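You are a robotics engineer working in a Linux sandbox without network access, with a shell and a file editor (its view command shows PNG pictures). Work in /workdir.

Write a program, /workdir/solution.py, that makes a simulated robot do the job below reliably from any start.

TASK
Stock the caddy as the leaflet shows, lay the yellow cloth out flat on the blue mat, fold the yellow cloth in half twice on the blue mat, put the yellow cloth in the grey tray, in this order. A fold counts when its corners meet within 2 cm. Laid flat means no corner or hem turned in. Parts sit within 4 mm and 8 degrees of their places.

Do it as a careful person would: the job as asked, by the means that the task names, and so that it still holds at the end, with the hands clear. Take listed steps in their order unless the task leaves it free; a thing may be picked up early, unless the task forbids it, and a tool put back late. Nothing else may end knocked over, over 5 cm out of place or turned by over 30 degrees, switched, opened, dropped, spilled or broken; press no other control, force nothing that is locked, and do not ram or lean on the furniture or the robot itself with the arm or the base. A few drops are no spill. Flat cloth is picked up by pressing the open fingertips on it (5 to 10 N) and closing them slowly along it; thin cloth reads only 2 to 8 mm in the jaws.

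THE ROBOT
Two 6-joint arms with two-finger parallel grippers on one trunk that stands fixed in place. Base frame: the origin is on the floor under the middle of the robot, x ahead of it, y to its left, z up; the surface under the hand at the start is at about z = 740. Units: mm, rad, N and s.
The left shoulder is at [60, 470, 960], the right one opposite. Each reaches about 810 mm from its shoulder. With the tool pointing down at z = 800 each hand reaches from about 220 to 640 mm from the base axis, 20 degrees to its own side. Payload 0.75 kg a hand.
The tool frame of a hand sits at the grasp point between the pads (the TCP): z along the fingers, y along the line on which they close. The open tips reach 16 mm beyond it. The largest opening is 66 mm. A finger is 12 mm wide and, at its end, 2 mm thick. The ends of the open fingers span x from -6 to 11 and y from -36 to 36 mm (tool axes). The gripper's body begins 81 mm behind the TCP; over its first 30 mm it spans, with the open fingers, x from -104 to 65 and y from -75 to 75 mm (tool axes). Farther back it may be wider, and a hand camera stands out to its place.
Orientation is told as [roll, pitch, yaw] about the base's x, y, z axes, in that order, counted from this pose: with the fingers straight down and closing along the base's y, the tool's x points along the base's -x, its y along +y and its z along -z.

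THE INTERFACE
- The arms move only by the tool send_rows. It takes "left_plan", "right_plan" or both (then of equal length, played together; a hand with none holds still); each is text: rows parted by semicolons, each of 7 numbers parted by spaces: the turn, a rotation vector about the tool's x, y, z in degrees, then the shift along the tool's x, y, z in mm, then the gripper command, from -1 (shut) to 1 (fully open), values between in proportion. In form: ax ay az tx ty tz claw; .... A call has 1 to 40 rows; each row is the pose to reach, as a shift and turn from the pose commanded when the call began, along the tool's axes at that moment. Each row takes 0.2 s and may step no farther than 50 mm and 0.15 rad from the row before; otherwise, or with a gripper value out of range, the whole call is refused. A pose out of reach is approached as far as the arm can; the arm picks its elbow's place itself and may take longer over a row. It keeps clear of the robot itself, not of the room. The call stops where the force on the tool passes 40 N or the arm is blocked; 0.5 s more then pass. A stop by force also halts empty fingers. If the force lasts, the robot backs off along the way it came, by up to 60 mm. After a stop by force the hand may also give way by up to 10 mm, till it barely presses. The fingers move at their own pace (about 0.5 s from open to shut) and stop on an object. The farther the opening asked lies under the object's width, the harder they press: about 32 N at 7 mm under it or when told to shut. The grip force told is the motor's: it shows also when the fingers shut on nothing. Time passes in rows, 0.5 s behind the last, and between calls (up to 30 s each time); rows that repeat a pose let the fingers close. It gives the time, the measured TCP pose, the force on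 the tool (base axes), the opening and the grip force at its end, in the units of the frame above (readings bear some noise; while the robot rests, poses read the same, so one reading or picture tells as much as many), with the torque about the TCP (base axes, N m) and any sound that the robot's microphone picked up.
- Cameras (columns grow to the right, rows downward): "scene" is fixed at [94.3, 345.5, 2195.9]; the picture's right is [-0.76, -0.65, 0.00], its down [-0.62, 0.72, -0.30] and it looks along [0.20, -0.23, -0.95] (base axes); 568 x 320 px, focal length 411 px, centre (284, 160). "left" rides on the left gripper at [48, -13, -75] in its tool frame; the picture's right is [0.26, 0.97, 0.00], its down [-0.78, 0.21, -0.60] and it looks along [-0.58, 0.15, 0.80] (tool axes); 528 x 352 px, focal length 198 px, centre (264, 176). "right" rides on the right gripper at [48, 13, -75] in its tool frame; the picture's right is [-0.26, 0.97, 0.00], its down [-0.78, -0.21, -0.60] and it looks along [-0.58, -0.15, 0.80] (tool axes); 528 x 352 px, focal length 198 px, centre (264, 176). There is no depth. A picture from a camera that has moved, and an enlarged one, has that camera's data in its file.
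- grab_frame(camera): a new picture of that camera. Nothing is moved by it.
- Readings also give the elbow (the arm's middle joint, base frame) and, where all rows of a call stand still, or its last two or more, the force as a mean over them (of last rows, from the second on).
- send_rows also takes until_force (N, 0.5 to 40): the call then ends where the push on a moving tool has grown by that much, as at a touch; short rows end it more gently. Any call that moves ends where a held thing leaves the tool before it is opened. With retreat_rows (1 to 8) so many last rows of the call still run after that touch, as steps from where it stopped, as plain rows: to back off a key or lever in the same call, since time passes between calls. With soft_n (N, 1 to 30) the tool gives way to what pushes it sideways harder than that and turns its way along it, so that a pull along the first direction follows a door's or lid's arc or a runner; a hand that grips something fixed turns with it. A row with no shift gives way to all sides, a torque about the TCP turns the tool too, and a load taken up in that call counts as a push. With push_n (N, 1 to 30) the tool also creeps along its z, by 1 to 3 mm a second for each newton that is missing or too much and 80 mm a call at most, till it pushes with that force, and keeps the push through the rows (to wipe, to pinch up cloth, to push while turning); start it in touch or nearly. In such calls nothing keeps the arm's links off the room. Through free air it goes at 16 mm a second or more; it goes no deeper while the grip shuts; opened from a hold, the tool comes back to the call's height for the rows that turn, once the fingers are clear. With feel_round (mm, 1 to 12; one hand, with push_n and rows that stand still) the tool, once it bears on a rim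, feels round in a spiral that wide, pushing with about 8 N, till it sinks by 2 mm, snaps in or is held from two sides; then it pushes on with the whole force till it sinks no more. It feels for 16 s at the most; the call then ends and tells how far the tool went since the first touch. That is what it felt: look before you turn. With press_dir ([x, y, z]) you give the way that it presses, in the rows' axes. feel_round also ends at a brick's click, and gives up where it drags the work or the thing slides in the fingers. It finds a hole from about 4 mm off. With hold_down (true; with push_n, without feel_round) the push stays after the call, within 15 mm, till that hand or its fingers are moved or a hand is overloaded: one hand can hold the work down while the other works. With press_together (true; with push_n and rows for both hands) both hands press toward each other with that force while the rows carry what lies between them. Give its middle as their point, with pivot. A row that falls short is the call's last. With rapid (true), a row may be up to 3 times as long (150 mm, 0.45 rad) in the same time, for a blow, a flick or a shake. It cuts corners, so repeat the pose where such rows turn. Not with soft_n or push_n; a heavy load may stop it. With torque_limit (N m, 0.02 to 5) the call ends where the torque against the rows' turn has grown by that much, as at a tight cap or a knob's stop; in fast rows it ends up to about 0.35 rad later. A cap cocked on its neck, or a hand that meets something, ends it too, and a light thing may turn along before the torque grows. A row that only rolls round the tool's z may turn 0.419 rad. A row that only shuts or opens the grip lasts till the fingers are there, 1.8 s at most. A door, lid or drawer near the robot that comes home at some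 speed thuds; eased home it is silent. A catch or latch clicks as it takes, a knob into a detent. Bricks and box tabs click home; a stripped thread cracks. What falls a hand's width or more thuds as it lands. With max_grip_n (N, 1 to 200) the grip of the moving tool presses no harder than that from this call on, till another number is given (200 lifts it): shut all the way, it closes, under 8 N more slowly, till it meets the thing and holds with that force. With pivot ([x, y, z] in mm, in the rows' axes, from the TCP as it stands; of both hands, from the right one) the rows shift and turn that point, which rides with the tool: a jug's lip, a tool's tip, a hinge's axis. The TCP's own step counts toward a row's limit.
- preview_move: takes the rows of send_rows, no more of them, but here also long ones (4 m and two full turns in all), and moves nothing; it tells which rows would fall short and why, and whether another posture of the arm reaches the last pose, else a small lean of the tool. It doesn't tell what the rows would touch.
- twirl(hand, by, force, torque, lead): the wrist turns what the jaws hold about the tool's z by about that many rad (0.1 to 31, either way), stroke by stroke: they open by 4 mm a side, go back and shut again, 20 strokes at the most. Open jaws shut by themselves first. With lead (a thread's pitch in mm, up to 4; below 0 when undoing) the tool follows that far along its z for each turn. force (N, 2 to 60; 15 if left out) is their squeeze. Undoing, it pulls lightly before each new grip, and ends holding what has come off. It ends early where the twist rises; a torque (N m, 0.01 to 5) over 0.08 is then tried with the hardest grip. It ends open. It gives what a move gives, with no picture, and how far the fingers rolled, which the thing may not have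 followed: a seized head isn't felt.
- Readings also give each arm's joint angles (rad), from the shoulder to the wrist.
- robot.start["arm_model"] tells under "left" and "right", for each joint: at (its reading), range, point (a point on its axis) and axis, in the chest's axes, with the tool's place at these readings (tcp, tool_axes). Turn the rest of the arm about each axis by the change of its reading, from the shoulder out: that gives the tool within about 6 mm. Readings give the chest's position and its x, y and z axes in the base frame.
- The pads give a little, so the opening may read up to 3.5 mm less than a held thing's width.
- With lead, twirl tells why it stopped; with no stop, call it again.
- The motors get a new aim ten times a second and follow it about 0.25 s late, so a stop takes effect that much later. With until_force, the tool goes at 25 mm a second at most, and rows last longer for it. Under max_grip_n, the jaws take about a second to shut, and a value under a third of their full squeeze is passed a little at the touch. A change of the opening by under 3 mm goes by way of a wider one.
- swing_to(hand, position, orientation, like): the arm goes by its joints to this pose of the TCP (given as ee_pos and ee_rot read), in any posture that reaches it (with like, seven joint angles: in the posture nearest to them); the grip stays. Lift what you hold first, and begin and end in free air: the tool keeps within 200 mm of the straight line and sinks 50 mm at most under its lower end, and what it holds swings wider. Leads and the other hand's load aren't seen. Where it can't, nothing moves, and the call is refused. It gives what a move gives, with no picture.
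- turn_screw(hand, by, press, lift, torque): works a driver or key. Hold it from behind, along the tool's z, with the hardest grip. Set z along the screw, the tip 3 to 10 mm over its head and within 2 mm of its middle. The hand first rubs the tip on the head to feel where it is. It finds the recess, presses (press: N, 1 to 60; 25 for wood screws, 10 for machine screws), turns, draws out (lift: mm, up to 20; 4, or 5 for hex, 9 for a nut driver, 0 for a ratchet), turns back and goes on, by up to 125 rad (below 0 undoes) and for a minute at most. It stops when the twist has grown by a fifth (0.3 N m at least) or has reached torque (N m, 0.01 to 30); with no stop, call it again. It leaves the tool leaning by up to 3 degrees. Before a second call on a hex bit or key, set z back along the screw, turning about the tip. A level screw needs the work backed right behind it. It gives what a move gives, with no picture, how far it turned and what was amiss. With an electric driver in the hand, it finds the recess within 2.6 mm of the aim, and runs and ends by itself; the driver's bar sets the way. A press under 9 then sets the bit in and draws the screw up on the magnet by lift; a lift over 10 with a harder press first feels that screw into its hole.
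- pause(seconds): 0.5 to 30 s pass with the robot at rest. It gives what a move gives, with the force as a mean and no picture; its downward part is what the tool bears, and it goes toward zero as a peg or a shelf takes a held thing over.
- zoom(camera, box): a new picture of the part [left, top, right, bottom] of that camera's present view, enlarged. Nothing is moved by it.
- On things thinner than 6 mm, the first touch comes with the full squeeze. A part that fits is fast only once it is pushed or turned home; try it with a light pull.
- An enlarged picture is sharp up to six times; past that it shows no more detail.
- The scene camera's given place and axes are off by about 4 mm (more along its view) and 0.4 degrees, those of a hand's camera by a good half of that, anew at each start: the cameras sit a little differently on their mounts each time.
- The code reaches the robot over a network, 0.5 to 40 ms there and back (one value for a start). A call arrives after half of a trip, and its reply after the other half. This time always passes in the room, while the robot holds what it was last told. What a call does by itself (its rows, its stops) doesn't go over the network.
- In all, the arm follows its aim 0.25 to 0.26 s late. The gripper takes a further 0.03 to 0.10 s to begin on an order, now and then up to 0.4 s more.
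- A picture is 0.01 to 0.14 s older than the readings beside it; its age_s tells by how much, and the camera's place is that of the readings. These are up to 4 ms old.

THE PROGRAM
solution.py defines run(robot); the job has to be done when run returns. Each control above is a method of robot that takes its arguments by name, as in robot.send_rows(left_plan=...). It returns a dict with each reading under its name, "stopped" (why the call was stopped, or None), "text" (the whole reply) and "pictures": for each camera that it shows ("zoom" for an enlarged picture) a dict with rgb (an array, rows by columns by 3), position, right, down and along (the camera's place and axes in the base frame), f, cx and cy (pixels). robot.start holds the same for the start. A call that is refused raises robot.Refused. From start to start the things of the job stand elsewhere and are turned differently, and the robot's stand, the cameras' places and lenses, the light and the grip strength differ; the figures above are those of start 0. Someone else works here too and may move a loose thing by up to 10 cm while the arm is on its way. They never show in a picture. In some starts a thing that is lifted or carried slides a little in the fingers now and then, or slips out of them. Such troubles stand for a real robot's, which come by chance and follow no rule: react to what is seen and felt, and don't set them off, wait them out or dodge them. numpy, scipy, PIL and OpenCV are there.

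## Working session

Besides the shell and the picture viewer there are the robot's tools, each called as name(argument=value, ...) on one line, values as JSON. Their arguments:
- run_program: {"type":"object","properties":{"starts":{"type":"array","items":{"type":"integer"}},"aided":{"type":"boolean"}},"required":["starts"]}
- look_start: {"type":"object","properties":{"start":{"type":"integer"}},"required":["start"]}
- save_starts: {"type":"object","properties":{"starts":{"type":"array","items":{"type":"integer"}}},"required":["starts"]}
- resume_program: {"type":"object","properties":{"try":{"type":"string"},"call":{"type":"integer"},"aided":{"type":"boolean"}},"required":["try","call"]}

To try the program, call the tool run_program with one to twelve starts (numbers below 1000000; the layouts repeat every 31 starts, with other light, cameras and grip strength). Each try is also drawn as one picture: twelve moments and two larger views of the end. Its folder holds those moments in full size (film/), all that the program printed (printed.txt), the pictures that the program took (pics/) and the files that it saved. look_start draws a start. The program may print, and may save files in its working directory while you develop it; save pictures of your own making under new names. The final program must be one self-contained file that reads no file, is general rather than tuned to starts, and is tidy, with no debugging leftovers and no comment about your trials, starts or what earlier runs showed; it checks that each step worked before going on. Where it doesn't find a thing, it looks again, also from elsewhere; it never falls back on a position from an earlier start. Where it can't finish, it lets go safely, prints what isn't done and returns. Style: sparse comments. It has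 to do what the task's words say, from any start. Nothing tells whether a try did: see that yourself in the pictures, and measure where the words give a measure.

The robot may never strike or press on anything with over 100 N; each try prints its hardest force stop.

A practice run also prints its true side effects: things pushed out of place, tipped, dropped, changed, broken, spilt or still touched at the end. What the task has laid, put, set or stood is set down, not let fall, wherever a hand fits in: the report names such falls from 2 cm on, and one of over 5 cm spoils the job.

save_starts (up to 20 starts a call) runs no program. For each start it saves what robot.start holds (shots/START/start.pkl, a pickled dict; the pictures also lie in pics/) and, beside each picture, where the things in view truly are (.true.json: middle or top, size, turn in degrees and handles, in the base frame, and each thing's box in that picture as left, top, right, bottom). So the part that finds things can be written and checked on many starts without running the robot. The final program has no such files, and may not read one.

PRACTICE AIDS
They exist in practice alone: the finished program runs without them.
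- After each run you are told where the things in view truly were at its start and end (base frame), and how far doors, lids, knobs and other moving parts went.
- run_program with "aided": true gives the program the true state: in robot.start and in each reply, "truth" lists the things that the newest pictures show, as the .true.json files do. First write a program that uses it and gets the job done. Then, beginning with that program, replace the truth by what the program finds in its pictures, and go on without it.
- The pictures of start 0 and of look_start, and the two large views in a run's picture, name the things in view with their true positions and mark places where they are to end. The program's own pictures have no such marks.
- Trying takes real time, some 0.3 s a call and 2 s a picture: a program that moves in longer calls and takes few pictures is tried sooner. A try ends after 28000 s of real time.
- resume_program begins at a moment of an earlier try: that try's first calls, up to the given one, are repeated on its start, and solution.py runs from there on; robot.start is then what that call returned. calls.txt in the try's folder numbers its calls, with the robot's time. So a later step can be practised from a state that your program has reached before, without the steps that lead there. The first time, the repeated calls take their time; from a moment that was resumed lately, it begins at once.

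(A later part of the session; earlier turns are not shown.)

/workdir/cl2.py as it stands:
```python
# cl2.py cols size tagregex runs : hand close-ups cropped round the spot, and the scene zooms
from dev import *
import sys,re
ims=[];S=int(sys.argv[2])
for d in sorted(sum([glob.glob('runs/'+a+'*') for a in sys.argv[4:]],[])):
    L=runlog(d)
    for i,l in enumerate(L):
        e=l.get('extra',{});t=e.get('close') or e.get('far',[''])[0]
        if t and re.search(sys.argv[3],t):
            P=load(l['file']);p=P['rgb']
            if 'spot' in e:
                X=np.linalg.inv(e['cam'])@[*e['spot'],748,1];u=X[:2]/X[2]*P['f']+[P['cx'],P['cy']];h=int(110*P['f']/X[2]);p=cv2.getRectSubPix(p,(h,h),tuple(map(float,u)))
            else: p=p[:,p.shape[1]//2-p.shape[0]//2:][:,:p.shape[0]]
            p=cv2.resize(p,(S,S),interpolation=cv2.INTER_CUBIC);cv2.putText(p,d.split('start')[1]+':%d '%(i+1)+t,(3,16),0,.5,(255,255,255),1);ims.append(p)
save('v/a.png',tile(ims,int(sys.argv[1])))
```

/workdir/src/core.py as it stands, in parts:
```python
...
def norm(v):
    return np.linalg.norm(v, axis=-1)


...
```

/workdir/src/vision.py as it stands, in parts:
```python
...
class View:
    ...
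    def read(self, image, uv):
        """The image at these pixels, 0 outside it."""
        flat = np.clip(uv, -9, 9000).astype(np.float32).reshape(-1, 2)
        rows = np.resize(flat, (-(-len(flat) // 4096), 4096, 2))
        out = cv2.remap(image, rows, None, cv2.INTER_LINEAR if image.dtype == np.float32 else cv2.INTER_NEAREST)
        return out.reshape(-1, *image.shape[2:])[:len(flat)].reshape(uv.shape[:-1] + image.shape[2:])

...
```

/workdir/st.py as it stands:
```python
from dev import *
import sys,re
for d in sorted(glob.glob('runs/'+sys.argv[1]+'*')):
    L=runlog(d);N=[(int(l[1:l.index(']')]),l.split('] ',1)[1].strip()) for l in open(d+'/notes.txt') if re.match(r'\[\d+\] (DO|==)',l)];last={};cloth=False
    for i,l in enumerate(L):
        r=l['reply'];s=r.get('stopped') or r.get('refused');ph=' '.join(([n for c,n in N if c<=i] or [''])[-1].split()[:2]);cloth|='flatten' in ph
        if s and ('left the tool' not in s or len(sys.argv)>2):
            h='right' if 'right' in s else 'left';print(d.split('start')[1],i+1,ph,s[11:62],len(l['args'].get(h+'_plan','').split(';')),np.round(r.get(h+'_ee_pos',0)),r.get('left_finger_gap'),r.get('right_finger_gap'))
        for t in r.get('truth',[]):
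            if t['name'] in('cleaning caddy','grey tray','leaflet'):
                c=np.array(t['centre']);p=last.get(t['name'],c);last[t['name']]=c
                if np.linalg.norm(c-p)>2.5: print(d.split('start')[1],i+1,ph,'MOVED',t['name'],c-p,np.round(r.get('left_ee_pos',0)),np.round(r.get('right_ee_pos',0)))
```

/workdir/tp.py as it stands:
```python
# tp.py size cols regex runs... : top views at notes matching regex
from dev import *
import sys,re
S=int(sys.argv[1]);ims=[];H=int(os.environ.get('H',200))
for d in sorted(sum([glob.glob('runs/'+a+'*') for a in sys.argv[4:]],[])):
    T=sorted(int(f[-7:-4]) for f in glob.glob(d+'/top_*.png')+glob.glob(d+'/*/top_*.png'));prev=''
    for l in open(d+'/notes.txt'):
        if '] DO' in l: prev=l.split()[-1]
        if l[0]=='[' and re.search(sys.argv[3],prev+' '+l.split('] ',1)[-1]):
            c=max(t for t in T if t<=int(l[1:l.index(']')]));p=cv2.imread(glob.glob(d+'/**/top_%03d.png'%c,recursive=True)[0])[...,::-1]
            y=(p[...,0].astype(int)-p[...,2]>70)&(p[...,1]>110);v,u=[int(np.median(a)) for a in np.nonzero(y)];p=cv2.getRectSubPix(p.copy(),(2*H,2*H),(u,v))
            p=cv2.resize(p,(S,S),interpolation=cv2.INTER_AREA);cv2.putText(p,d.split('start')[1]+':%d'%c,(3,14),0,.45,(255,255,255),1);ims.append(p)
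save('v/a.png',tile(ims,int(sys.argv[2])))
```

run_program(starts=[124,125,126,127,128,129,130,131,132,133,134,135], aided=true)

```text
start 124: the program ran to its end; ended at 1615 s after 831 calls; force stops 0; side effects: none; picture: runs/091_start124/film.png
truly, at the start (base frame, mm): cleaning caddy middle [337.0, 392.0, 757.0], turned -90.0 degrees; alcohol dispenser middle [497.0, 369.0, 789.0], turned 37.0 degrees; flux remover can middle [498.0, 217.0, 804.0], turned -12.0 degrees; lacquer bottle middle [482.0, 449.0, 786.0], turned 27.0 degrees; swab tube middle [571.0, 330.0, 792.0], turned 67.0 degrees; flux bottle middle [430.0, 539.0, 790.0], turned 180.0 degrees; solder tube middle [517.0, 121.0, 782.0], turned 8.0 degrees; yellow cloth middle [602.0, -264.0, 756.0], its own corners [[558.0, -303.0, 741.0], [620.0, -352.0, 751.0], [721.0, -196.0, 741.0], [554.0, -226.0, 747.0]], 27% lying open; blue mat top [425.0, 60.0, 742.0], turned -90.0 degrees; clean tray top [358.0, -275.0, 744.0], turned -90.0 degrees; grey tray middle [358.0, -275.0, 750.0], turned -90.0 degrees
truly, at the end (base frame, mm): cleaning caddy middle [337.0, 392.0, 757.0], turned -90.0 degrees; alcohol dispenser middle [364.0, 452.0, 794.0], turned 76.0 degrees; flux remover can middle [364.0, 385.0, 807.0], turned -43.0 degrees; lacquer bottle middle [366.0, 326.0, 791.0], turned 110.0 degrees; swab tube middle [301.0, 451.0, 797.0], turned 78.0 degrees; flux bottle middle [302.0, 385.0, 795.0], turned 165.0 degrees; solder tube middle [303.0, 326.0, 785.0], turned 45.0 degrees; yellow cloth middle [452.0, 8.0, 744.0], its own corners [[571.0, 169.0, 744.0], [305.0, 122.0, 760.0], [349.0, -152.0, 756.0], [586.0, -98.0, 765.0]], 94% lying open; blue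 mat top [425.0, 60.0, 742.0], turned -90.0 degrees; clean tray top [358.0, -275.0, 744.0], turned -90.0 degrees; grey tray middle [358.0, -275.0, 750.0], turned -90.0 degrees
<run_path>.Failed: the cloth could not be laid flat

start 125: the program ran to its end; ended at 1399 s after 715 calls; force stops 0; side effects: none; picture: runs/091_start125/film.png
truly, at the start (base frame, mm): cleaning caddy middle [369.0, 323.0, 757.0], turned -94.0 degrees; alcohol dispenser middle [740.0, 273.0, 789.0], turned 45.0 degrees; flux remover can middle [587.0, 228.0, 802.0], turned 25.0 degrees; lacquer bottle middle [573.0, 460.0, 786.0], turned -50.0 degrees; swab tube middle [653.0, 276.0, 792.0], turned 6.0 degrees; flux bottle middle [327.0, 96.0, 792.0], turned 149.0 degrees; solder tube middle [531.0, 203.0, 780.0], turned 97.0 degrees; yellow cloth middle [639.0, -377.0, 756.0], its own corners [[586.0, -391.0, 740.0], [625.0, -458.0, 751.0], [759.0, -335.0, 741.0], [601.0, -328.0, 741.0]], 28% lying open; blue mat top [475.0, -40.0, 742.0], turned -90.0 degrees; clean tray top [408.0, -375.0, 744.0], turned -90.0 degrees; grey tray middle [408.0, -375.0, 750.0], turned -90.0 degrees
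truly, at the end (base frame, mm): cleaning caddy middle [369.0, 323.0, 757.0], turned -94.0 degrees; flux remover can middle [397.0, 315.0, 807.0], turned -36.0 degrees; lacquer bottle middle [393.0, 255.0, 791.0], turned 39.0 degrees; flux bottle middle [335.0, 318.0, 795.0], turned -155.0 degrees; solder tube middle [331.0, 260.0, 785.0], turned 119.0 degrees; yellow cloth middle [494.0, -1.0, 751.0], its own corners [[478.0, -172.0, 743.0], [446.0, 55.0, 746.0], [468.0, 71.0, 763.0], [424.0, 8.0, 761.0]], 33% lying open; blue mat top [475.0, -40.0, 742.0], turned -90.0 degrees; clean tray top [408.0, -375.0, 744.0], turned -90.0 degrees; grey tray middle [408.0, -375.0, 750.0], turned -90.0 degrees
<run_path>.Failed: the cloth could not be laid flat

start 126: the program ran to its end; ended at 885 s after 509 calls; force stops 0; side effects: none; picture: runs/091_start126/film.png
truly, at the start (base frame, mm): cleaning caddy middle [329.0, 331.0, 757.0], turned 68.0 degrees; alcohol dispenser middle [696.0, 247.0, 789.0], turned 134.0 degrees; flux remover can middle [594.0, 375.0, 802.0], turned 178.0 degrees; lacquer bottle middle [501.0, 251.0, 786.0], turned 137.0 degrees; swab tube middle [398.0, 54.0, 794.0], turned 54.0 degrees; flux bottle middle [547.0, 146.0, 790.0], turned -110.0 degrees; solder tube middle [556.0, -46.0, 782.0], turned -19.0 degrees; yellow cloth middle [630.0, -455.0, 755.0], its own corners [[589.0, -497.0, 740.0], [644.0, -541.0, 755.0], [694.0, -354.0, 741.0], [585.0, -426.0, 741.0]], 25% lying open; blue mat top [425.0, -90.0, 742.0], turned -90.0 degrees; clean tray top [358.0, -425.0, 744.0], turned -90.0 degrees; grey tray middle [358.0, -425.0, 750.0], turned -90.0 degrees
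truly, at the end (base frame, mm): cleaning caddy middle [330.0, 331.0, 757.0], turned 67.0 degrees; alcohol dispenser middle [283.0, 285.0, 794.0], turned -172.0 degrees; flux remover can middle [306.0, 348.0, 807.0], turned 101.0 degrees; lacquer bottle middle [329.0, 403.0, 791.0], turned 60.0 degrees; swab tube middle [341.0, 261.0, 797.0], turned 69.0 degrees; flux bottle middle [364.0, 324.0, 795.0], turned 93.0 degrees; solder tube middle [388.0, 379.0, 785.0], turned -48.0 degrees; yellow cloth middle [356.0, -415.0, 748.0], its own corners [[416.0, -355.0, 760.0], [423.0, -349.0, 745.0], [415.0, -340.0, 748.0], [410.0, -335.0, 749.0]], 26% lying open; blue mat top [425.0, -90.0, 742.0], turned -90.0 degrees; clean tray top [358.0, -425.0, 744.0], turned -90.0 degrees; grey tray middle [358.0, -425.0, 750.0], turned -90.0 degrees
<run_path>.Failed: the hands cannot get at the cloth

start 127: the program ran to its end; ended at 73 s after 46 calls; force stops 0; side effects: none; picture: runs/091_start127/film.png
truly, at the start (base frame, mm): cleaning caddy middle [363.0, 351.0, 757.0], turned -80.0 degrees; alcohol dispenser middle [621.0, 277.0, 789.0], turned -150.0 degrees; flux remover can middle [510.0, 384.0, 802.0], turned -119.0 degrees; lacquer bottle middle [603.0, 382.0, 786.0], turned 162.0 degrees; swab tube middle [482.0, 142.0, 794.0], turned 99.0 degrees; flux bottle middle [541.0, 144.0, 792.0], turned -13.0 degrees; solder tube middle [509.0, 77.0, 782.0], turned 125.0 degrees; yellow cloth middle [604.0, -382.0, 755.0], its own corners [[565.0, -408.0, 741.0], [613.0, -458.0, 752.0], [699.0, -316.0, 741.0], [567.0, -328.0, 741.0]], 25% lying open; blue mat top [425.0, 10.0, 742.0], turned -90.0 degrees; clean tray top [358.0, -325.0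, 744.0], turned -90.0 degrees; grey tray middle [358.0, -325.0, 750.0], turned -90.0 degrees
truly, at the end (base frame, mm): cleaning caddy middle [363.0, 351.0, 757.0], turned -80.0 degrees; alcohol dispenser middle [523.0, 312.0, 766.0], turned -109.0 degrees; flux remover can middle [510.0, 384.0, 802.0], turned -119.0 degrees; lacquer bottle middle [603.0, 382.0, 786.0], turned 162.0 degrees; swab tube middle [482.0, 142.0, 794.0], turned 99.0 degrees; flux bottle middle [541.0, 144.0, 792.0], turned -13.0 degrees; solder tube middle [509.0, 77.0, 782.0], turned 125.0 degrees; yellow cloth middle [604.0, -382.0, 755.0], its own corners [[565.0, -408.0, 741.0], [613.0, -458.0, 752.0], [699.0, -316.0, 741.0], [567.0, -328.0, 741.0]], 25% lying open; blue mat top [425.0, 10.0, 742.0], turned -90.0 degrees; clean tray top [358.0, -325.0, 744.0], turned -90.0 degrees; grey tray middle [358.0, -325.0, 750.0], turned -90.0 degrees
<run_path>.Failed: the alcohol dispenser was not found

start 128: the program ran to its end; ended at 730 s after 431 calls; force stops 0; side effects: none; picture: runs/091_start128/film.png
truly, at the start (base frame, mm): cleaning caddy middle [374.0, 337.0, 757.0], turned 165.0 degrees; alcohol dispenser middle [565.0, 371.0, 789.0], turned 138.0 degrees; flux remover can middle [499.0, 73.0, 804.0], turned -145.0 degrees; lacquer bottle middle [665.0, 427.0, 786.0], turned 6.0 degrees; swab tube middle [592.0, 122.0, 794.0], turned 33.0 degrees; flux bottle middle [512.0, 468.0, 790.0], turned 99.0 degrees; solder tube middle [377.0, 516.0, 780.0], turned 145.0 degrees; yellow cloth middle [623.0, -309.0, 756.0], its own corners [[560.0, -326.0, 740.0], [611.0, -393.0, 744.0], [731.0, -256.0, 741.0], [582.0, -265.0, 744.0]], 27%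 lying open; blue mat top [425.0, 10.0, 742.0], turned -90.0 degrees; clean tray top [358.0, -325.0, 744.0], turned -90.0 degrees; grey tray middle [358.0, -325.0, 750.0], turned -90.0 degrees
truly, at the end (base frame, mm): cleaning caddy middle [375.0, 337.0, 757.0], turned 165.0 degrees; alcohol dispenser middle [426.0, 296.0, 794.0], turned 123.0 degrees; flux remover can middle [361.0, 311.0, 807.0], turned -131.0 degrees; lacquer bottle middle [304.0, 326.0, 791.0], turned -6.0 degrees; swab tube middle [443.0, 356.0, 797.0], turned -10.0 degrees; flux bottle middle [378.0, 371.0, 795.0], turned 172.0 degrees; solder tube middle [321.0, 386.0, 785.0], turned 118.0 degrees; yellow cloth middle [438.0, -12.0, 744.0], its own corners [[503.0, 133.0, 748.0], [521.0, -144.0, 763.0], [310.0, -161.0, 746.0], [314.0, 107.0, 743.0]], 84% lying open; blue mat top [425.0, 10.0, 742.0], turned -90.0 degrees; clean tray top [358.0, -325.0, 744.0], turned -90.0 degrees; grey tray middle [358.0, -325.0, 750.0], turned -90.0 degrees
<run_path>.Failed: the cloth could not be laid flat

start 129: the program ran to its end; ended at 1481 s after 742 calls; force stops 0; side effects: none; picture: runs/091_start129/film.png
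truly, at the start (base frame, mm): cleaning caddy middle [367.0, 436.0, 757.0], turned 53.0 degrees; alcohol dispenser middle [705.0, 297.0, 789.0], turned 32.0 degrees; flux remover can middle [502.0, 52.0, 804.0], turned 62.0 degrees; lacquer bottle middle [544.0, 485.0, 786.0], turned -158.0 degrees; swab tube middle [477.0, 256.0, 792.0], turned -101.0 degrees; flux bottle middle [316.0, 139.0, 792.0], turned 50.0 degrees; solder tube middle [364.0, 266.0, 780.0], turned 18.0 degrees; yellow cloth middle [591.0, -340.0, 755.0], its own corners [[544.0, -354.0, 741.0], [600.0, -426.0, 754.0], [704.0, -302.0, 741.0], [555.0, -282.0, 741.0]], 26% lying open; blue mat top [425.0, 10.0, 742.0], turned -90.0 degrees; clean tray top [358.0, -325.0, 744.0], turned -90.0 degrees; grey tray middle [358.0, -325.0, 750.0], turned -90.0 degrees
truly, at the end (base frame, mm): cleaning caddy middle [369.0, 436.0, 757.0], turned 53.0 degrees; alcohol dispenser middle [312.0, 403.0, 794.0], turned -42.0 degrees; flux remover can middle [351.0, 459.0, 807.0], turned 134.0 degrees; lacquer bottle middle [387.0, 506.0, 791.0], turned 72.0 degrees; swab tube middle [363.0, 366.0, 797.0], turned -93.0 degrees; flux bottle middle [402.0, 420.0, 795.0], turned 80.0 degrees; solder tube middle [437.0, 468.0, 785.0], turned 7.0 degrees; yellow cloth middle [435.0, -25.0, 745.0], its own corners [[298.0, -90.0, 748.0], [301.0, -83.0, 754.0], [576.0, -77.0, 743.0], [552.0, -49.0, 744.0]], 47% lying open; blue mat top [425.0, 10.0, 742.0], turned -90.0 degrees; leaflet middle [777.0, 9.0, 873.0], turned -90.0 degrees; grey tray middle [358.0, -325.0, 750.0], turned -90.0 degrees

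start 130: the program ran to its end; ended at 1347 s after 723 calls; force stops 0; side effects: none; picture: runs/091_start130/film.png
truly, at the start (base frame, mm): cleaning caddy middle [384.0, 315.0, 757.0], turned 178.0 degrees; alcohol dispenser middle [609.0, 276.0, 789.0], turned 121.0 degrees; flux remover can middle [727.0, 336.0, 802.0], turned -114.0 degrees; lacquer bottle middle [476.0, 53.0, 788.0], turned 116.0 degrees; swab tube middle [520.0, 231.0, 792.0], turned 147.0 degrees; flux bottle middle [282.0, 458.0, 790.0], turned -61.0 degrees; solder tube middle [268.0, 64.0, 782.0], turned -11.0 degrees; yellow cloth middle [624.0, -412.0, 756.0], its own corners [[578.0, -443.0, 741.0], [622.0, -503.0, 754.0], [723.0, -363.0, 741.0], [593.0, -348.0, 741.0]], 31% lying open; blue mat top [425.0, -40.0, 742.0], turned -90.0 degrees; clean tray top [358.0, -375.0, 744.0], turned -90.0 degrees; grey tray middle [358.0, -375.0, 750.0], turned -90.0 degrees
truly, at the end (base frame, mm): cleaning caddy middle [384.0, 315.0, 757.0], turned 178.0 degrees; alcohol dispenser middle [443.0, 286.0, 794.0], turned 112.0 degrees; flux remover can middle [376.0, 288.0, 807.0], turned -72.0 degrees; lacquer bottle middle [317.0, 290.0, 791.0], turned 156.0 degrees; swab tube middle [446.0, 349.0, 797.0], turned 94.0 degrees; flux bottle middle [379.0, 351.0, 795.0], turned 26.0 degrees; solder tube middle [320.0, 353.0, 785.0], turned -33.0 degrees; yellow cloth middle [371.0, -376.0, 748.0], its own corners [[443.0, -312.0, 749.0], [442.0, -309.0, 749.0], [444.0, -330.0, 755.0], [441.0, -313.0, 746.0]], 26% lying open; blue mat top [425.0, -40.0, 742.0], turned -90.0 degrees; clean tray top [358.0, -375.0, 744.0], turned -90.0 degrees; grey tray middle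 [358.0, -375.0, 750.0], turned -90.0 degrees

start 131: the program ran to its end; ended at 769 s after 460 calls; force stops 0; side effects: none; picture: runs/091_start131/film.png
truly, at the start (base frame, mm): cleaning caddy middle [359.0, 316.0, 757.0], turned -87.0 degrees; alcohol dispenser middle [547.0, 471.0, 789.0], turned -64.0 degrees; flux remover can middle [554.0, 379.0, 802.0], turned -152.0 degrees; lacquer bottle middle [420.0, 73.0, 788.0], turned 95.0 degrees; swab tube middle [459.0, 458.0, 792.0], turned 124.0 degrees; flux bottle middle [657.0, 245.0, 790.0], turned -150.0 degrees; solder tube middle [531.0, 150.0, 782.0], turned 100.0 degrees; yellow cloth middle [631.0, -414.0, 756.0], its own corners [[585.0, -442.0, 741.0], [670.0, -465.0, 741.0], [722.0, -345.0, 741.0], [572.0, -383.0, 743.0]], 27% lying open; blue mat top [475.0, -40.0, 742.0], turned -90.0 degrees; clean tray top [408.0, -375.0, 744.0], turned -90.0 degrees; grey tray middle [408.0, -375.0, 750.0], turned -90.0 degrees
truly, at the end (base frame, mm): cleaning caddy middle [360.0, 315.0, 757.0], turned -87.0 degrees; alcohol dispenser middle [383.0, 376.0, 794.0], turned -125.0 degrees; flux remover can middle [388.0, 310.0, 807.0], turned 163.0 degrees; lacquer bottle middle [391.0, 250.0, 791.0], turned -131.0 degrees; swab tube middle [320.0, 374.0, 797.0], turned 105.0 degrees; flux bottle middle [326.0, 306.0, 795.0], turned -87.0 degrees; solder tube middle [328.0, 247.0, 785.0], turned 139.0 degrees; yellow cloth middle [419.0, -377.0, 748.0], its own corners [[493.0, -326.0, 751.0], [487.0, -315.0, 745.0], [488.0, -311.0, 748.0], [491.0, -309.0, 753.0]], 26% lying open; blue mat top [475.0, -40.0, 742.0], turned -90.0 degrees; clean tray top [408.0,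 -375.0, 744.0], turned -90.0 degrees; grey tray middle [408.0, -375.0, 750.0], turned -90.0 degrees
<run_path>.Failed: the hands cannot get at the cloth

start 132: the program ran to its end; ended at 1522 s after 786 calls; force stops 0; side effects: none; picture: runs/091_start132/film.png
truly, at the start (base frame, mm): cleaning caddy middle [336.0, 476.0, 757.0], turned 92.0 degrees; alcohol dispenser middle [316.0, 318.0, 789.0], turned -122.0 degrees; flux remover can middle [595.0, 546.0, 802.0], turned 164.0 degrees; lacquer bottle middle [344.0, 171.0, 788.0], turned -24.0 degrees; swab tube middle [516.0, 437.0, 792.0], turned 65.0 degrees; flux bottle middle [462.0, 361.0, 790.0], turned 146.0 degrees; solder tube middle [607.0, 359.0, 780.0], turned -56.0 degrees; yellow cloth middle [603.0, -288.0, 756.0], its own corners [[571.0, -327.0, 741.0], [630.0, -373.0, 752.0], [687.0, -198.0, 741.0], [543.0, -255.0, 741.0]], 27% lying open; blue mat top [425.0, 60.0, 742.0], turned -90.0 degrees; clean tray top [358.0, -275.0, 744.0], turned -90.0 degrees; grey tray middle [358.0, -275.0, 750.0], turned -90.0 degrees
truly, at the end (base frame, mm): cleaning caddy middle [336.0, 476.0, 757.0], turned 92.0 degrees; alcohol dispenser middle [313.0, 414.0, 794.0], turned -103.0 degrees; flux remover can middle [309.0, 481.0, 807.0], turned 98.0 degrees; lacquer bottle middle [306.0, 540.0, 791.0], turned -65.0 degrees; swab tube middle [376.0, 417.0, 797.0], turned 54.0 degrees; flux bottle middle [372.0, 484.0, 795.0], turned 164.0 degrees; solder tube middle [369.0, 543.0, 785.0], turned -46.0 degrees; yellow cloth middle [408.0, -37.0, 744.0], its own corners [[267.0, -105.0, 748.0], [533.0, -87.0, 743.0], [552.0, -87.0, 746.0], [291.0, -84.0, 744.0]],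 50% lying open; blue mat top [425.0, 60.0, 742.0], turned -90.0 degrees; clean tray top [358.0, -275.0, 744.0], turned -90.0 degrees; grey tray middle [358.0, -275.0, 750.0], turned -90.0 degrees; leaflet middle [785.0, 131.0, 873.0], turned -99.0 degrees

start 133: the program ran to its end; ended at 479 s after 355 calls; force stops 1, the hardest at 40 N; side effects: clean cloth on the floor; picture: runs/091_start133/film.png
truly, at the start (base frame, mm): cleaning caddy middle [401.0, 291.0, 757.0], turned -92.0 degrees; alcohol dispenser middle [396.0, 68.0, 791.0], turned 51.0 degrees; flux remover can middle [572.0, 153.0, 804.0], turned -66.0 degrees; lacquer bottle middle [513.0, 280.0, 786.0], turned -71.0 degrees; swab tube middle [672.0, 216.0, 792.0], turned -172.0 degrees; flux bottle middle [628.0, 372.0, 790.0], turned 51.0 degrees; solder tube middle [305.0, 337.0, 780.0], turned -164.0 degrees; yellow cloth middle [645.0, -400.0, 755.0], its own corners [[603.0, -434.0, 741.0], [653.0, -484.0, 757.0], [743.0, -326.0, 741.0], [595.0, -361.0, 741.0]], 28% lying open; blue mat top [475.0, -40.0, 742.0], turned -90.0 degrees; clean tray top [408.0, -375.0, 744.0], turned -90.0 degrees; grey tray middle [408.0, -375.0, 750.0], turned -90.0 degrees
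truly, at the end (base frame, mm): cleaning caddy middle [404.0, 291.0, 757.0], turned -92.0 degrees; alcohol dispenser middle [433.0, 349.0, 794.0], turned 83.0 degrees; flux remover can middle [432.0, 283.0, 807.0], turned -107.0 degrees; lacquer bottle middle [429.0, 223.0, 791.0], turned -7.0 degrees; swab tube middle [370.0, 353.0, 797.0], turned -126.0 degrees; flux bottle middle [369.0, 285.0, 795.0], turned 60.0 degrees; solder tube middle [367.0, 226.0, 785.0], turned -159.0 degrees; yellow cloth middle [246.0, -427.0, 11.0], its own corners [[323.0, -310.0, 1.0], [332.0, -530.0, 1.0], [262.0, -579.0, 1.0], [245.0, -318.0, 20.0]], 36% lying open; blue mat top [475.0, -40.0, 742.0], turned -90.0 degrees; clean tray top [408.0, -375.0, 744.0], turned -90.0 degrees; grey tray middle [408.0, -375.0, 750.0], turned -90.0 degrees
<run_path>.Failed: the cloth could not be laid flat

start 134: the program ran to its end; ended at 1198 s after 658 calls; force stops 0; side effects: none; picture: runs/091_start134/film.png
truly, at the start (base frame, mm): cleaning caddy middle [376.0, 188.0, 758.0], turned 84.0 degrees; alcohol dispenser middle [496.0, 259.0, 789.0], turned 85.0 degrees; flux remover can middle [465.0, 361.0, 802.0], turned -80.0 degrees; lacquer bottle middle [290.0, 352.0, 786.0], turned -48.0 degrees; swab tube middle [489.0, 48.0, 794.0], turned 156.0 degrees; flux bottle middle [532.0, 374.0, 790.0], turned 36.0 degrees; solder tube middle [670.0, 302.0, 780.0], turned 67.0 degrees; yellow cloth middle [617.0, -385.0, 755.0], its own corners [[570.0, -421.0, 740.0], [638.0, -447.0, 741.0], [705.0, -300.0, 741.0], [569.0, -328.0, 741.0]], 27% lying open; blue mat top [425.0, -40.0, 742.0], turned -90.0 degrees; clean tray top [358.0, -375.0,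 744.0], turned -90.0 degrees; grey tray middle [358.0, -375.0, 750.0], turned -90.0 degrees; leaflet middle [792.0, -20.0, 873.0], turned -90.0 degrees
truly, at the end (base frame, mm): cleaning caddy middle [376.0, 188.0, 758.0], turned 84.0 degrees; alcohol dispenser middle [343.0, 132.0, 796.0], turned 59.0 degrees; flux remover can middle [349.0, 200.0, 809.0], turned -125.0 degrees; lacquer bottle middle [356.0, 258.0, 791.0], turned -118.0 degrees; swab tube middle [406.0, 125.0, 799.0], turned 171.0 degrees; flux bottle middle [411.0, 192.0, 796.0], turned 38.0 degrees; solder tube middle [419.0, 251.0, 786.0], turned -69.0 degrees; yellow cloth middle [405.0, -41.0, 745.0], its own corners [[542.0, -108.0, 750.0], [539.0, -124.0, 743.0], [259.0, -104.0, 743.0], [278.0, -83.0, 751.0]], 51% lying open; blue mat top [425.0, -40.0, 742.0], turned -90.0 degrees; clean tray top [358.0, -375.0, 744.0], turned -90.0 degrees; leaflet middle [792.0, -20.0, 873.0], turned -90.0 degrees; grey tray middle [358.0, -375.0, 750.0], turned -90.0 degrees

start 135: the program ran to its end; ended at 1317 s after 724 calls; force stops 0; side effects: none; picture: runs/091_start135/film.png
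truly, at the start (base frame, mm): cleaning caddy middle [391.0, 364.0, 757.0], turned 171.0 degrees; alcohol dispenser middle [719.0, 277.0, 789.0], turned -162.0 degrees; flux remover can middle [537.0, 216.0, 802.0], turned 12.0 degrees; lacquer bottle middle [538.0, 428.0, 786.0], turned 158.0 degrees; swab tube middle [422.0, 209.0, 792.0], turned 158.0 degrees; flux bottle middle [644.0, 214.0, 790.0], turned 168.0 degrees; solder tube middle [545.0, 351.0, 780.0], turned 97.0 degrees; yellow cloth middle [622.0, -383.0, 756.0], its own corners [[563.0, -408.0, 741.0], [620.0, -468.0, 752.0], [736.0, -325.0, 741.0], [566.0, -347.0, 742.0]], 27% lying open; blue mat top [475.0, -40.0, 742.0], turned -90.0 degrees; clean tray top [408.0, -375.0, 744.0], turned -90.0 degrees; grey tray middle [408.0, -375.0, 750.0], turned -90.0 degrees
truly, at the end (base frame, mm): cleaning caddy middle [391.0, 363.0, 757.0], turned 171.0 degrees; alcohol dispenser middle [448.0, 328.0, 794.0], turned 164.0 degrees; flux remover can middle [381.0, 336.0, 807.0], turned 20.0 degrees; lacquer bottle middle [321.0, 345.0, 791.0], turned 153.0 degrees; swab tube middle [457.0, 391.0, 797.0], turned -105.0 degrees; flux bottle middle [390.0, 399.0, 795.0], turned 135.0 degrees; solder tube middle [331.0, 407.0, 785.0], turned 99.0 degrees; yellow cloth middle [478.0, -61.0, 746.0], its own corners [[320.0, -87.0, 743.0], [370.0, -86.0, 743.0], [609.0, -110.0, 753.0], [564.0, -168.0, 743.0]], 50% lying open; blue mat top [475.0, -40.0, 742.0], turned -90.0 degrees; leaflet middle [831.0, -35.0, 873.0], turned -90.0 degrees; grey tray middle [408.0, -375.0, 750.0], turned -90.0 degrees
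```

```bash
cd /workdir
python3 dg.py 091 f | sed 's/ PUT_DOWN//g; s/stroke/s/g; s/chord/ch/g; s/|flat//g; s/MISSED/M/g; s/ hem/ h/g'; cat > f1.py <<'E'
import sys,glob,re,numpy as np
def S(l): return np.array(eval(l.split('tips')[1].split('C')[0])),np.array(eval(l.split(' C ')[1]))
O=[]
for r in sorted(glob.glob('runs/%s*'%sys.argv[1])):
    R=open(r+'/notes.txt').read().split('\n');N=[re.sub(r'^\[\d+\] ','',l) for l in R]
    for e in [i for i,l in enumerate(N) if l.startswith('===== fold1')]:
        b=max(i for i in range(e) if N[i].startswith('====='));D={}
        for l in N[b:e]:
            if ' tips ' in l: D.setdefault(l.split()[0],[]).append(S(l))
        if 'end' not in D: continue
        t,C=D['end'][0];u,U=D['up'][0];h=[np.linalg.norm(U-p,axis=1).argmin() for p in u];low=sorted(set(range(4))-set(h),key=lambda k:np.linalg.norm(C[k]-t[0]))
        f=lambda v:','.join('%d'%x for x in v);m=[l for l in N[:e] if l.startswith('DO')][-1][3:];F=D.get('dabbed',D['let'])[-1][1];G=D['let'][0][1]
        O.append(' '.join([m,r.split('start')[1]+R[e].split()[0]]+['| up %s tip %s go %s => %s'%(f((U[h[j]]-u[j])[[0,2]]),f((t[j]-C[low[j]])[:2]),f(G[h[j]]-G[low[j]]),f(F[h[j]]-F[low[j]])) for j in (0,1)]))
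print('\n'.join(sorted(O)))
E
python3 f1.py 091
```

```text
124  > tip ch hn r15[14 12 2 10] hE r0[2 6 4 9] s r0[2 7 4 3]  B21 M |fold1 275/275 |fold1 36/36 > hn ch hn r18[1 7 7 1] M r26[1 7 7 2] hB r44[5 7 5 4] hFA r40[7 5 0 2] hB r3[7 2 14 5] s r2[7 2 15 6] hFA r0[5 11 3 15] s r1[6 7 3 5]  E13 |fold1 17/15 |fold2 33/32 > tip ch hn r44[2 25 6 3] hA r36[21 10 5 7] hFA r25[3 19 8 4] hB r40[0 21 5 2] hFA r59[9 7 9 1] hn r28[2 2 8 1] hB r22[17 3 1 1] hFA
125  > tip ch hn r0[18 6 3 1] s r0[12 6 3 0] hB r5[3 13 7 5] s r5[4 7 9 5]  B13 |fold1 41/41 > hn r41[1 13 9 19] hE r31[3 7 5 10] hFA r25[3 3 7 3] hB r3[5 10 15 4] hFA r22[5 3 1 10] hB r0[2 12 4 18] s r-1[2 9 3 0]  B13 |fold1 37/37 > hn ch hn hn ch hn tip M tip ch
126  > tip ch hn r25[11 14 27 8] hA r0[6 6 3 5]  B13 |fold1 19/19 > hn r2[2 0 10 5] hE r0[3 3 9 9] s r-1[3 4 11 8] hFA r3[1 4 6 8] s r3[1 4 7 4]  B13 |fold1 15/12 |fold2 18/15 |tray 24/21 >
127 
128  > tip ch hn r31[15 6 12 14] hB r5[15 4 5 9] s r5[4 4 5 9] hFA r24[2 14 7 3] hB tip ch hn r13[3 14 2 1] s r4[3 13 2 1] hE
129  > tip ch hn r16[1 7 5 5] M r7[3 7 3 5]  E21 |fold1 57/57 > hn r13[9 11 8 10] hE r9[14 5 10 14] s r4[13 6 6 14] hFA r3[9 7 17 1] s r3[7 5 18 1] hB r1[8 4 19 6] s r0[5 5 19 6] hFA r0[5 22 4 21] s r-1[5 7 3 7]  B21 |fold1 39/39 > hn hn r12[1 8 13 20] hA r10[2 6 13 19] s r12[2 6 4 5] hFA r17[17 1 19 0] hE r0[6 2 21 8] s r0[5 2 22 6] hFA r7[3 6 20 4] s r7[3 6 16 3] hB r10[6 6 5 10] s r11[7 6 5 9]  E13 |fold1 37/37
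130  > tip ch hn r55[10 2 2 122] hA r19[6 8 16 0] hFA r20[6 4 2 11] M r29[6 9 5 12] hE r3[6 3 4 8] s r4[6 2 5 6]  A21 |fold1 32/26 > hn r1[4 4 6 20] s r1[4 5 6 7]  E13 |fold1 28/26 > hn hn ch STOPPED tip M ch r65[9 10 1 78] hn r65[29 12 3 87] hB r19[5 6 6 3] hFA r3[9 3 2 6] s r3[5 3 2 6]  E21 |fold1 15/9 |fold2 20/18 |tray 22/21
131  > tip ch M hn r18[3 1 1 3] hE r13[8 6 5 10] hFA r12[2 5 5 6] hB r4[5 6 5 5]  E21 |fold1 12/12 PUT_BACK |fold2 277/277 |fold2 10/9 |tray 17/17 >
132  > tip ch hn r34[8 5 1 7] hE r-1[3 11 5 18] s r0[4 9 5 5] hFA r5[1 4 16 1] s r6[0 6 14 1] hA r2[3 6 17 2] s r3[4 6 18 2] hFA r0[9 10 2 22] s r-1[7 10 3 10]  E21 |fold1 25/25 > hn r30[1 23 8 13] hA r6[5 11 2 13] hFA r0[14 2 12 9] s r1[6 2 9 2]  B21 |fold1 36/36 > hn M ch tip ch hn r17[14 4 4 1] hB r17[8 4 17 3] hFA r33[8 8 2 15] hE r-1[5 14 6 12] s r-2[4 6 7 8]  B21 |fold1 32/32
133  > tip STOPPED ch hn M M M M M M M
134  > tip ch M hn r5[0 0 10 4] s r2[0 1 3 4]  B13 |fold1 74/74 > hn r10[2 5 6 4] hE r0[9 1 4 7] s r0[8 1 4 7]  B13 |fold1 13/11 |fold2 28/28 > tip ch ch hn hn r4[4 9 7 14] s r3[3 5 5 13] hB r1[11 3 7 6] s r1[12 3 7 7] hFA r0[7 11 11 16] s r2[7 9 7 6]  B21 |fold1 29/28
135  > tip hn r49[1 11 7 1] hE r17[8 3 8 8] STOPPED M r10[11 4 8 12] s r13[7 4 3 0] hFA r14[4 3 0 4] hB r6[9 3 6 9] s r6[7 3 6 1]  B21 |fold1 31/31 > hn ch hn r39[2 6 25 1] hB r10[2 6 21 1] s r5[2 5 13 4] hFA r26[6 3 15 11] hA r5[4 9 2 15] s r4[4 6 2 7]  A13 |fold1 26/25 > hn ch r48[1 13 2 14] hA r4[14 2 4 6] s r4[6 2 4 5]  A21 |fold1 74/73
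A13 135[611] | up 0,23 tip 34,24 go 21,-13,7 => 21,-14,6 | up 2,8 tip -11,22 go -7,7,6 => -2,-1,5
A21 130[391] | up 1,18 tip 23,21 go 18,16,36 => 13,23,18 | up 1,-2 tip -28,7 go -10,-8,-17 => -14,-19,-12
A21 135[720] | up 1,10 tip -24,9 go -45,-6,2 => -50,-1,0 | up 2,1 tip -42,-37 go -24,-54,-12 => -45,-58,-10
B13 125[345] | up -4,-23 tip 26,34 go 22,3,-9 => 23,-3,-6 | up -4,-20 tip 9,-1 go 23,-23,1 => 19,-36,1
B13 125[530] | up -5,-7 tip 14,37 go 23,15,3 => 23,15,4 | up -6,-12 tip 14,14 go 35,-9,2 => 33,-17,3
B13 126[338] | up -7,-13 tip 15,31 go -3,2,-13 => -4,5,-8 | up -12,-10 tip -8,31 go 7,20,-2 => 7,18,-1
B13 126[458] | up -15,-2 tip 10,38 go 3,12,9 => 3,12,9 | up -22,-5 tip -12,47 go 8,10,8 => 6,9,10
B13 134[310] | up 2,-2 tip -42,-19 go -58,-38,0 => -56,-49,0 | up -7,-12 tip -24,40 go -2,13,5 => -5,5,7
B13 134[405] | up -10,-12 tip 5,19 go -10,1,5 => -9,-6,7 | up -7,-13 tip -13,36 go 9,13,-9 => 6,7,-4
B21 124[333] | up -9,-14 tip 33,40 go 27,22,-6 => 30,20,-4 | up -4,6 tip -15,28 go 4,27,3 => 2,21,4
B21 129[503] | up -7,-16 tip 26,34 go 5,3,1 => 5,-3,0 | up -4,-3 tip 5,-7 go 25,-14,0 => 18,-35,0
B21 132[550] | up -2,-3 tip 11,12 go -9,5,10 => -11,0,6 | up 2,-8 tip -19,18 go -12,38,1 => -11,34,1
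B21 132[782] | up -8,-18 tip 29,46 go 27,23,-6 => 24,21,-4 | up -4,-14 tip -7,18 go 17,10,3 => 19,0,3
B21 134[654] | up -14,2 tip 39,21 go 15,17,13 => 19,21,8 | up 0,-5 tip -19,33 go 2,22,13 => 3,16,7
B21 135[426] | up -25,-1 tip 37,29 go 16,6,-1 => 18,3,1 | up 5,-10 tip -24,35 go 11,41,-1 => 10,29,-2
E13 124[566] | up -2,18 tip 25,16 go 13,-7,15 => 10,-11,9 | up 4,22 tip -20,24 go 9,10,15 => 11,9,10
E13 129[738] | up -2,9 tip 21,24 go 5,4,16 => 3,7,6 | up 0,-6 tip -10,-7 go 17,-25,4 => 24,-28,-1
E13 130[451] | up 1,13 tip 27,21 go -1,12,15 => 1,11,15 | up 0,7 tip -30,6 go -20,-12,-6 => -25,-8,-10
E21 129[300] | up 1,-5 tip -22,3 go -54,5,0 => -57,-7,0 | up 2,-1 tip -49,-6 go -38,-32,1 => -41,-36,-1
E21 130[672] | up 0,22 tip 31,21 go 11,4,15 => 9,3,12 | up 1,-2 tip -26,21 go -4,4,3 => -6,-5,5
E21 131[386] | up -1,-5 tip 30,24 go 11,9,2 => 11,5,2 | up 0,3 tip -17,29 go 4,0,9 => 3,0,10
E21 132[427] | up 1,-4 tip 17,25 go 3,21,6 => 6,24,4 | up -1,0 tip 1,4 go 24,-2,15 => 19,9,0
```

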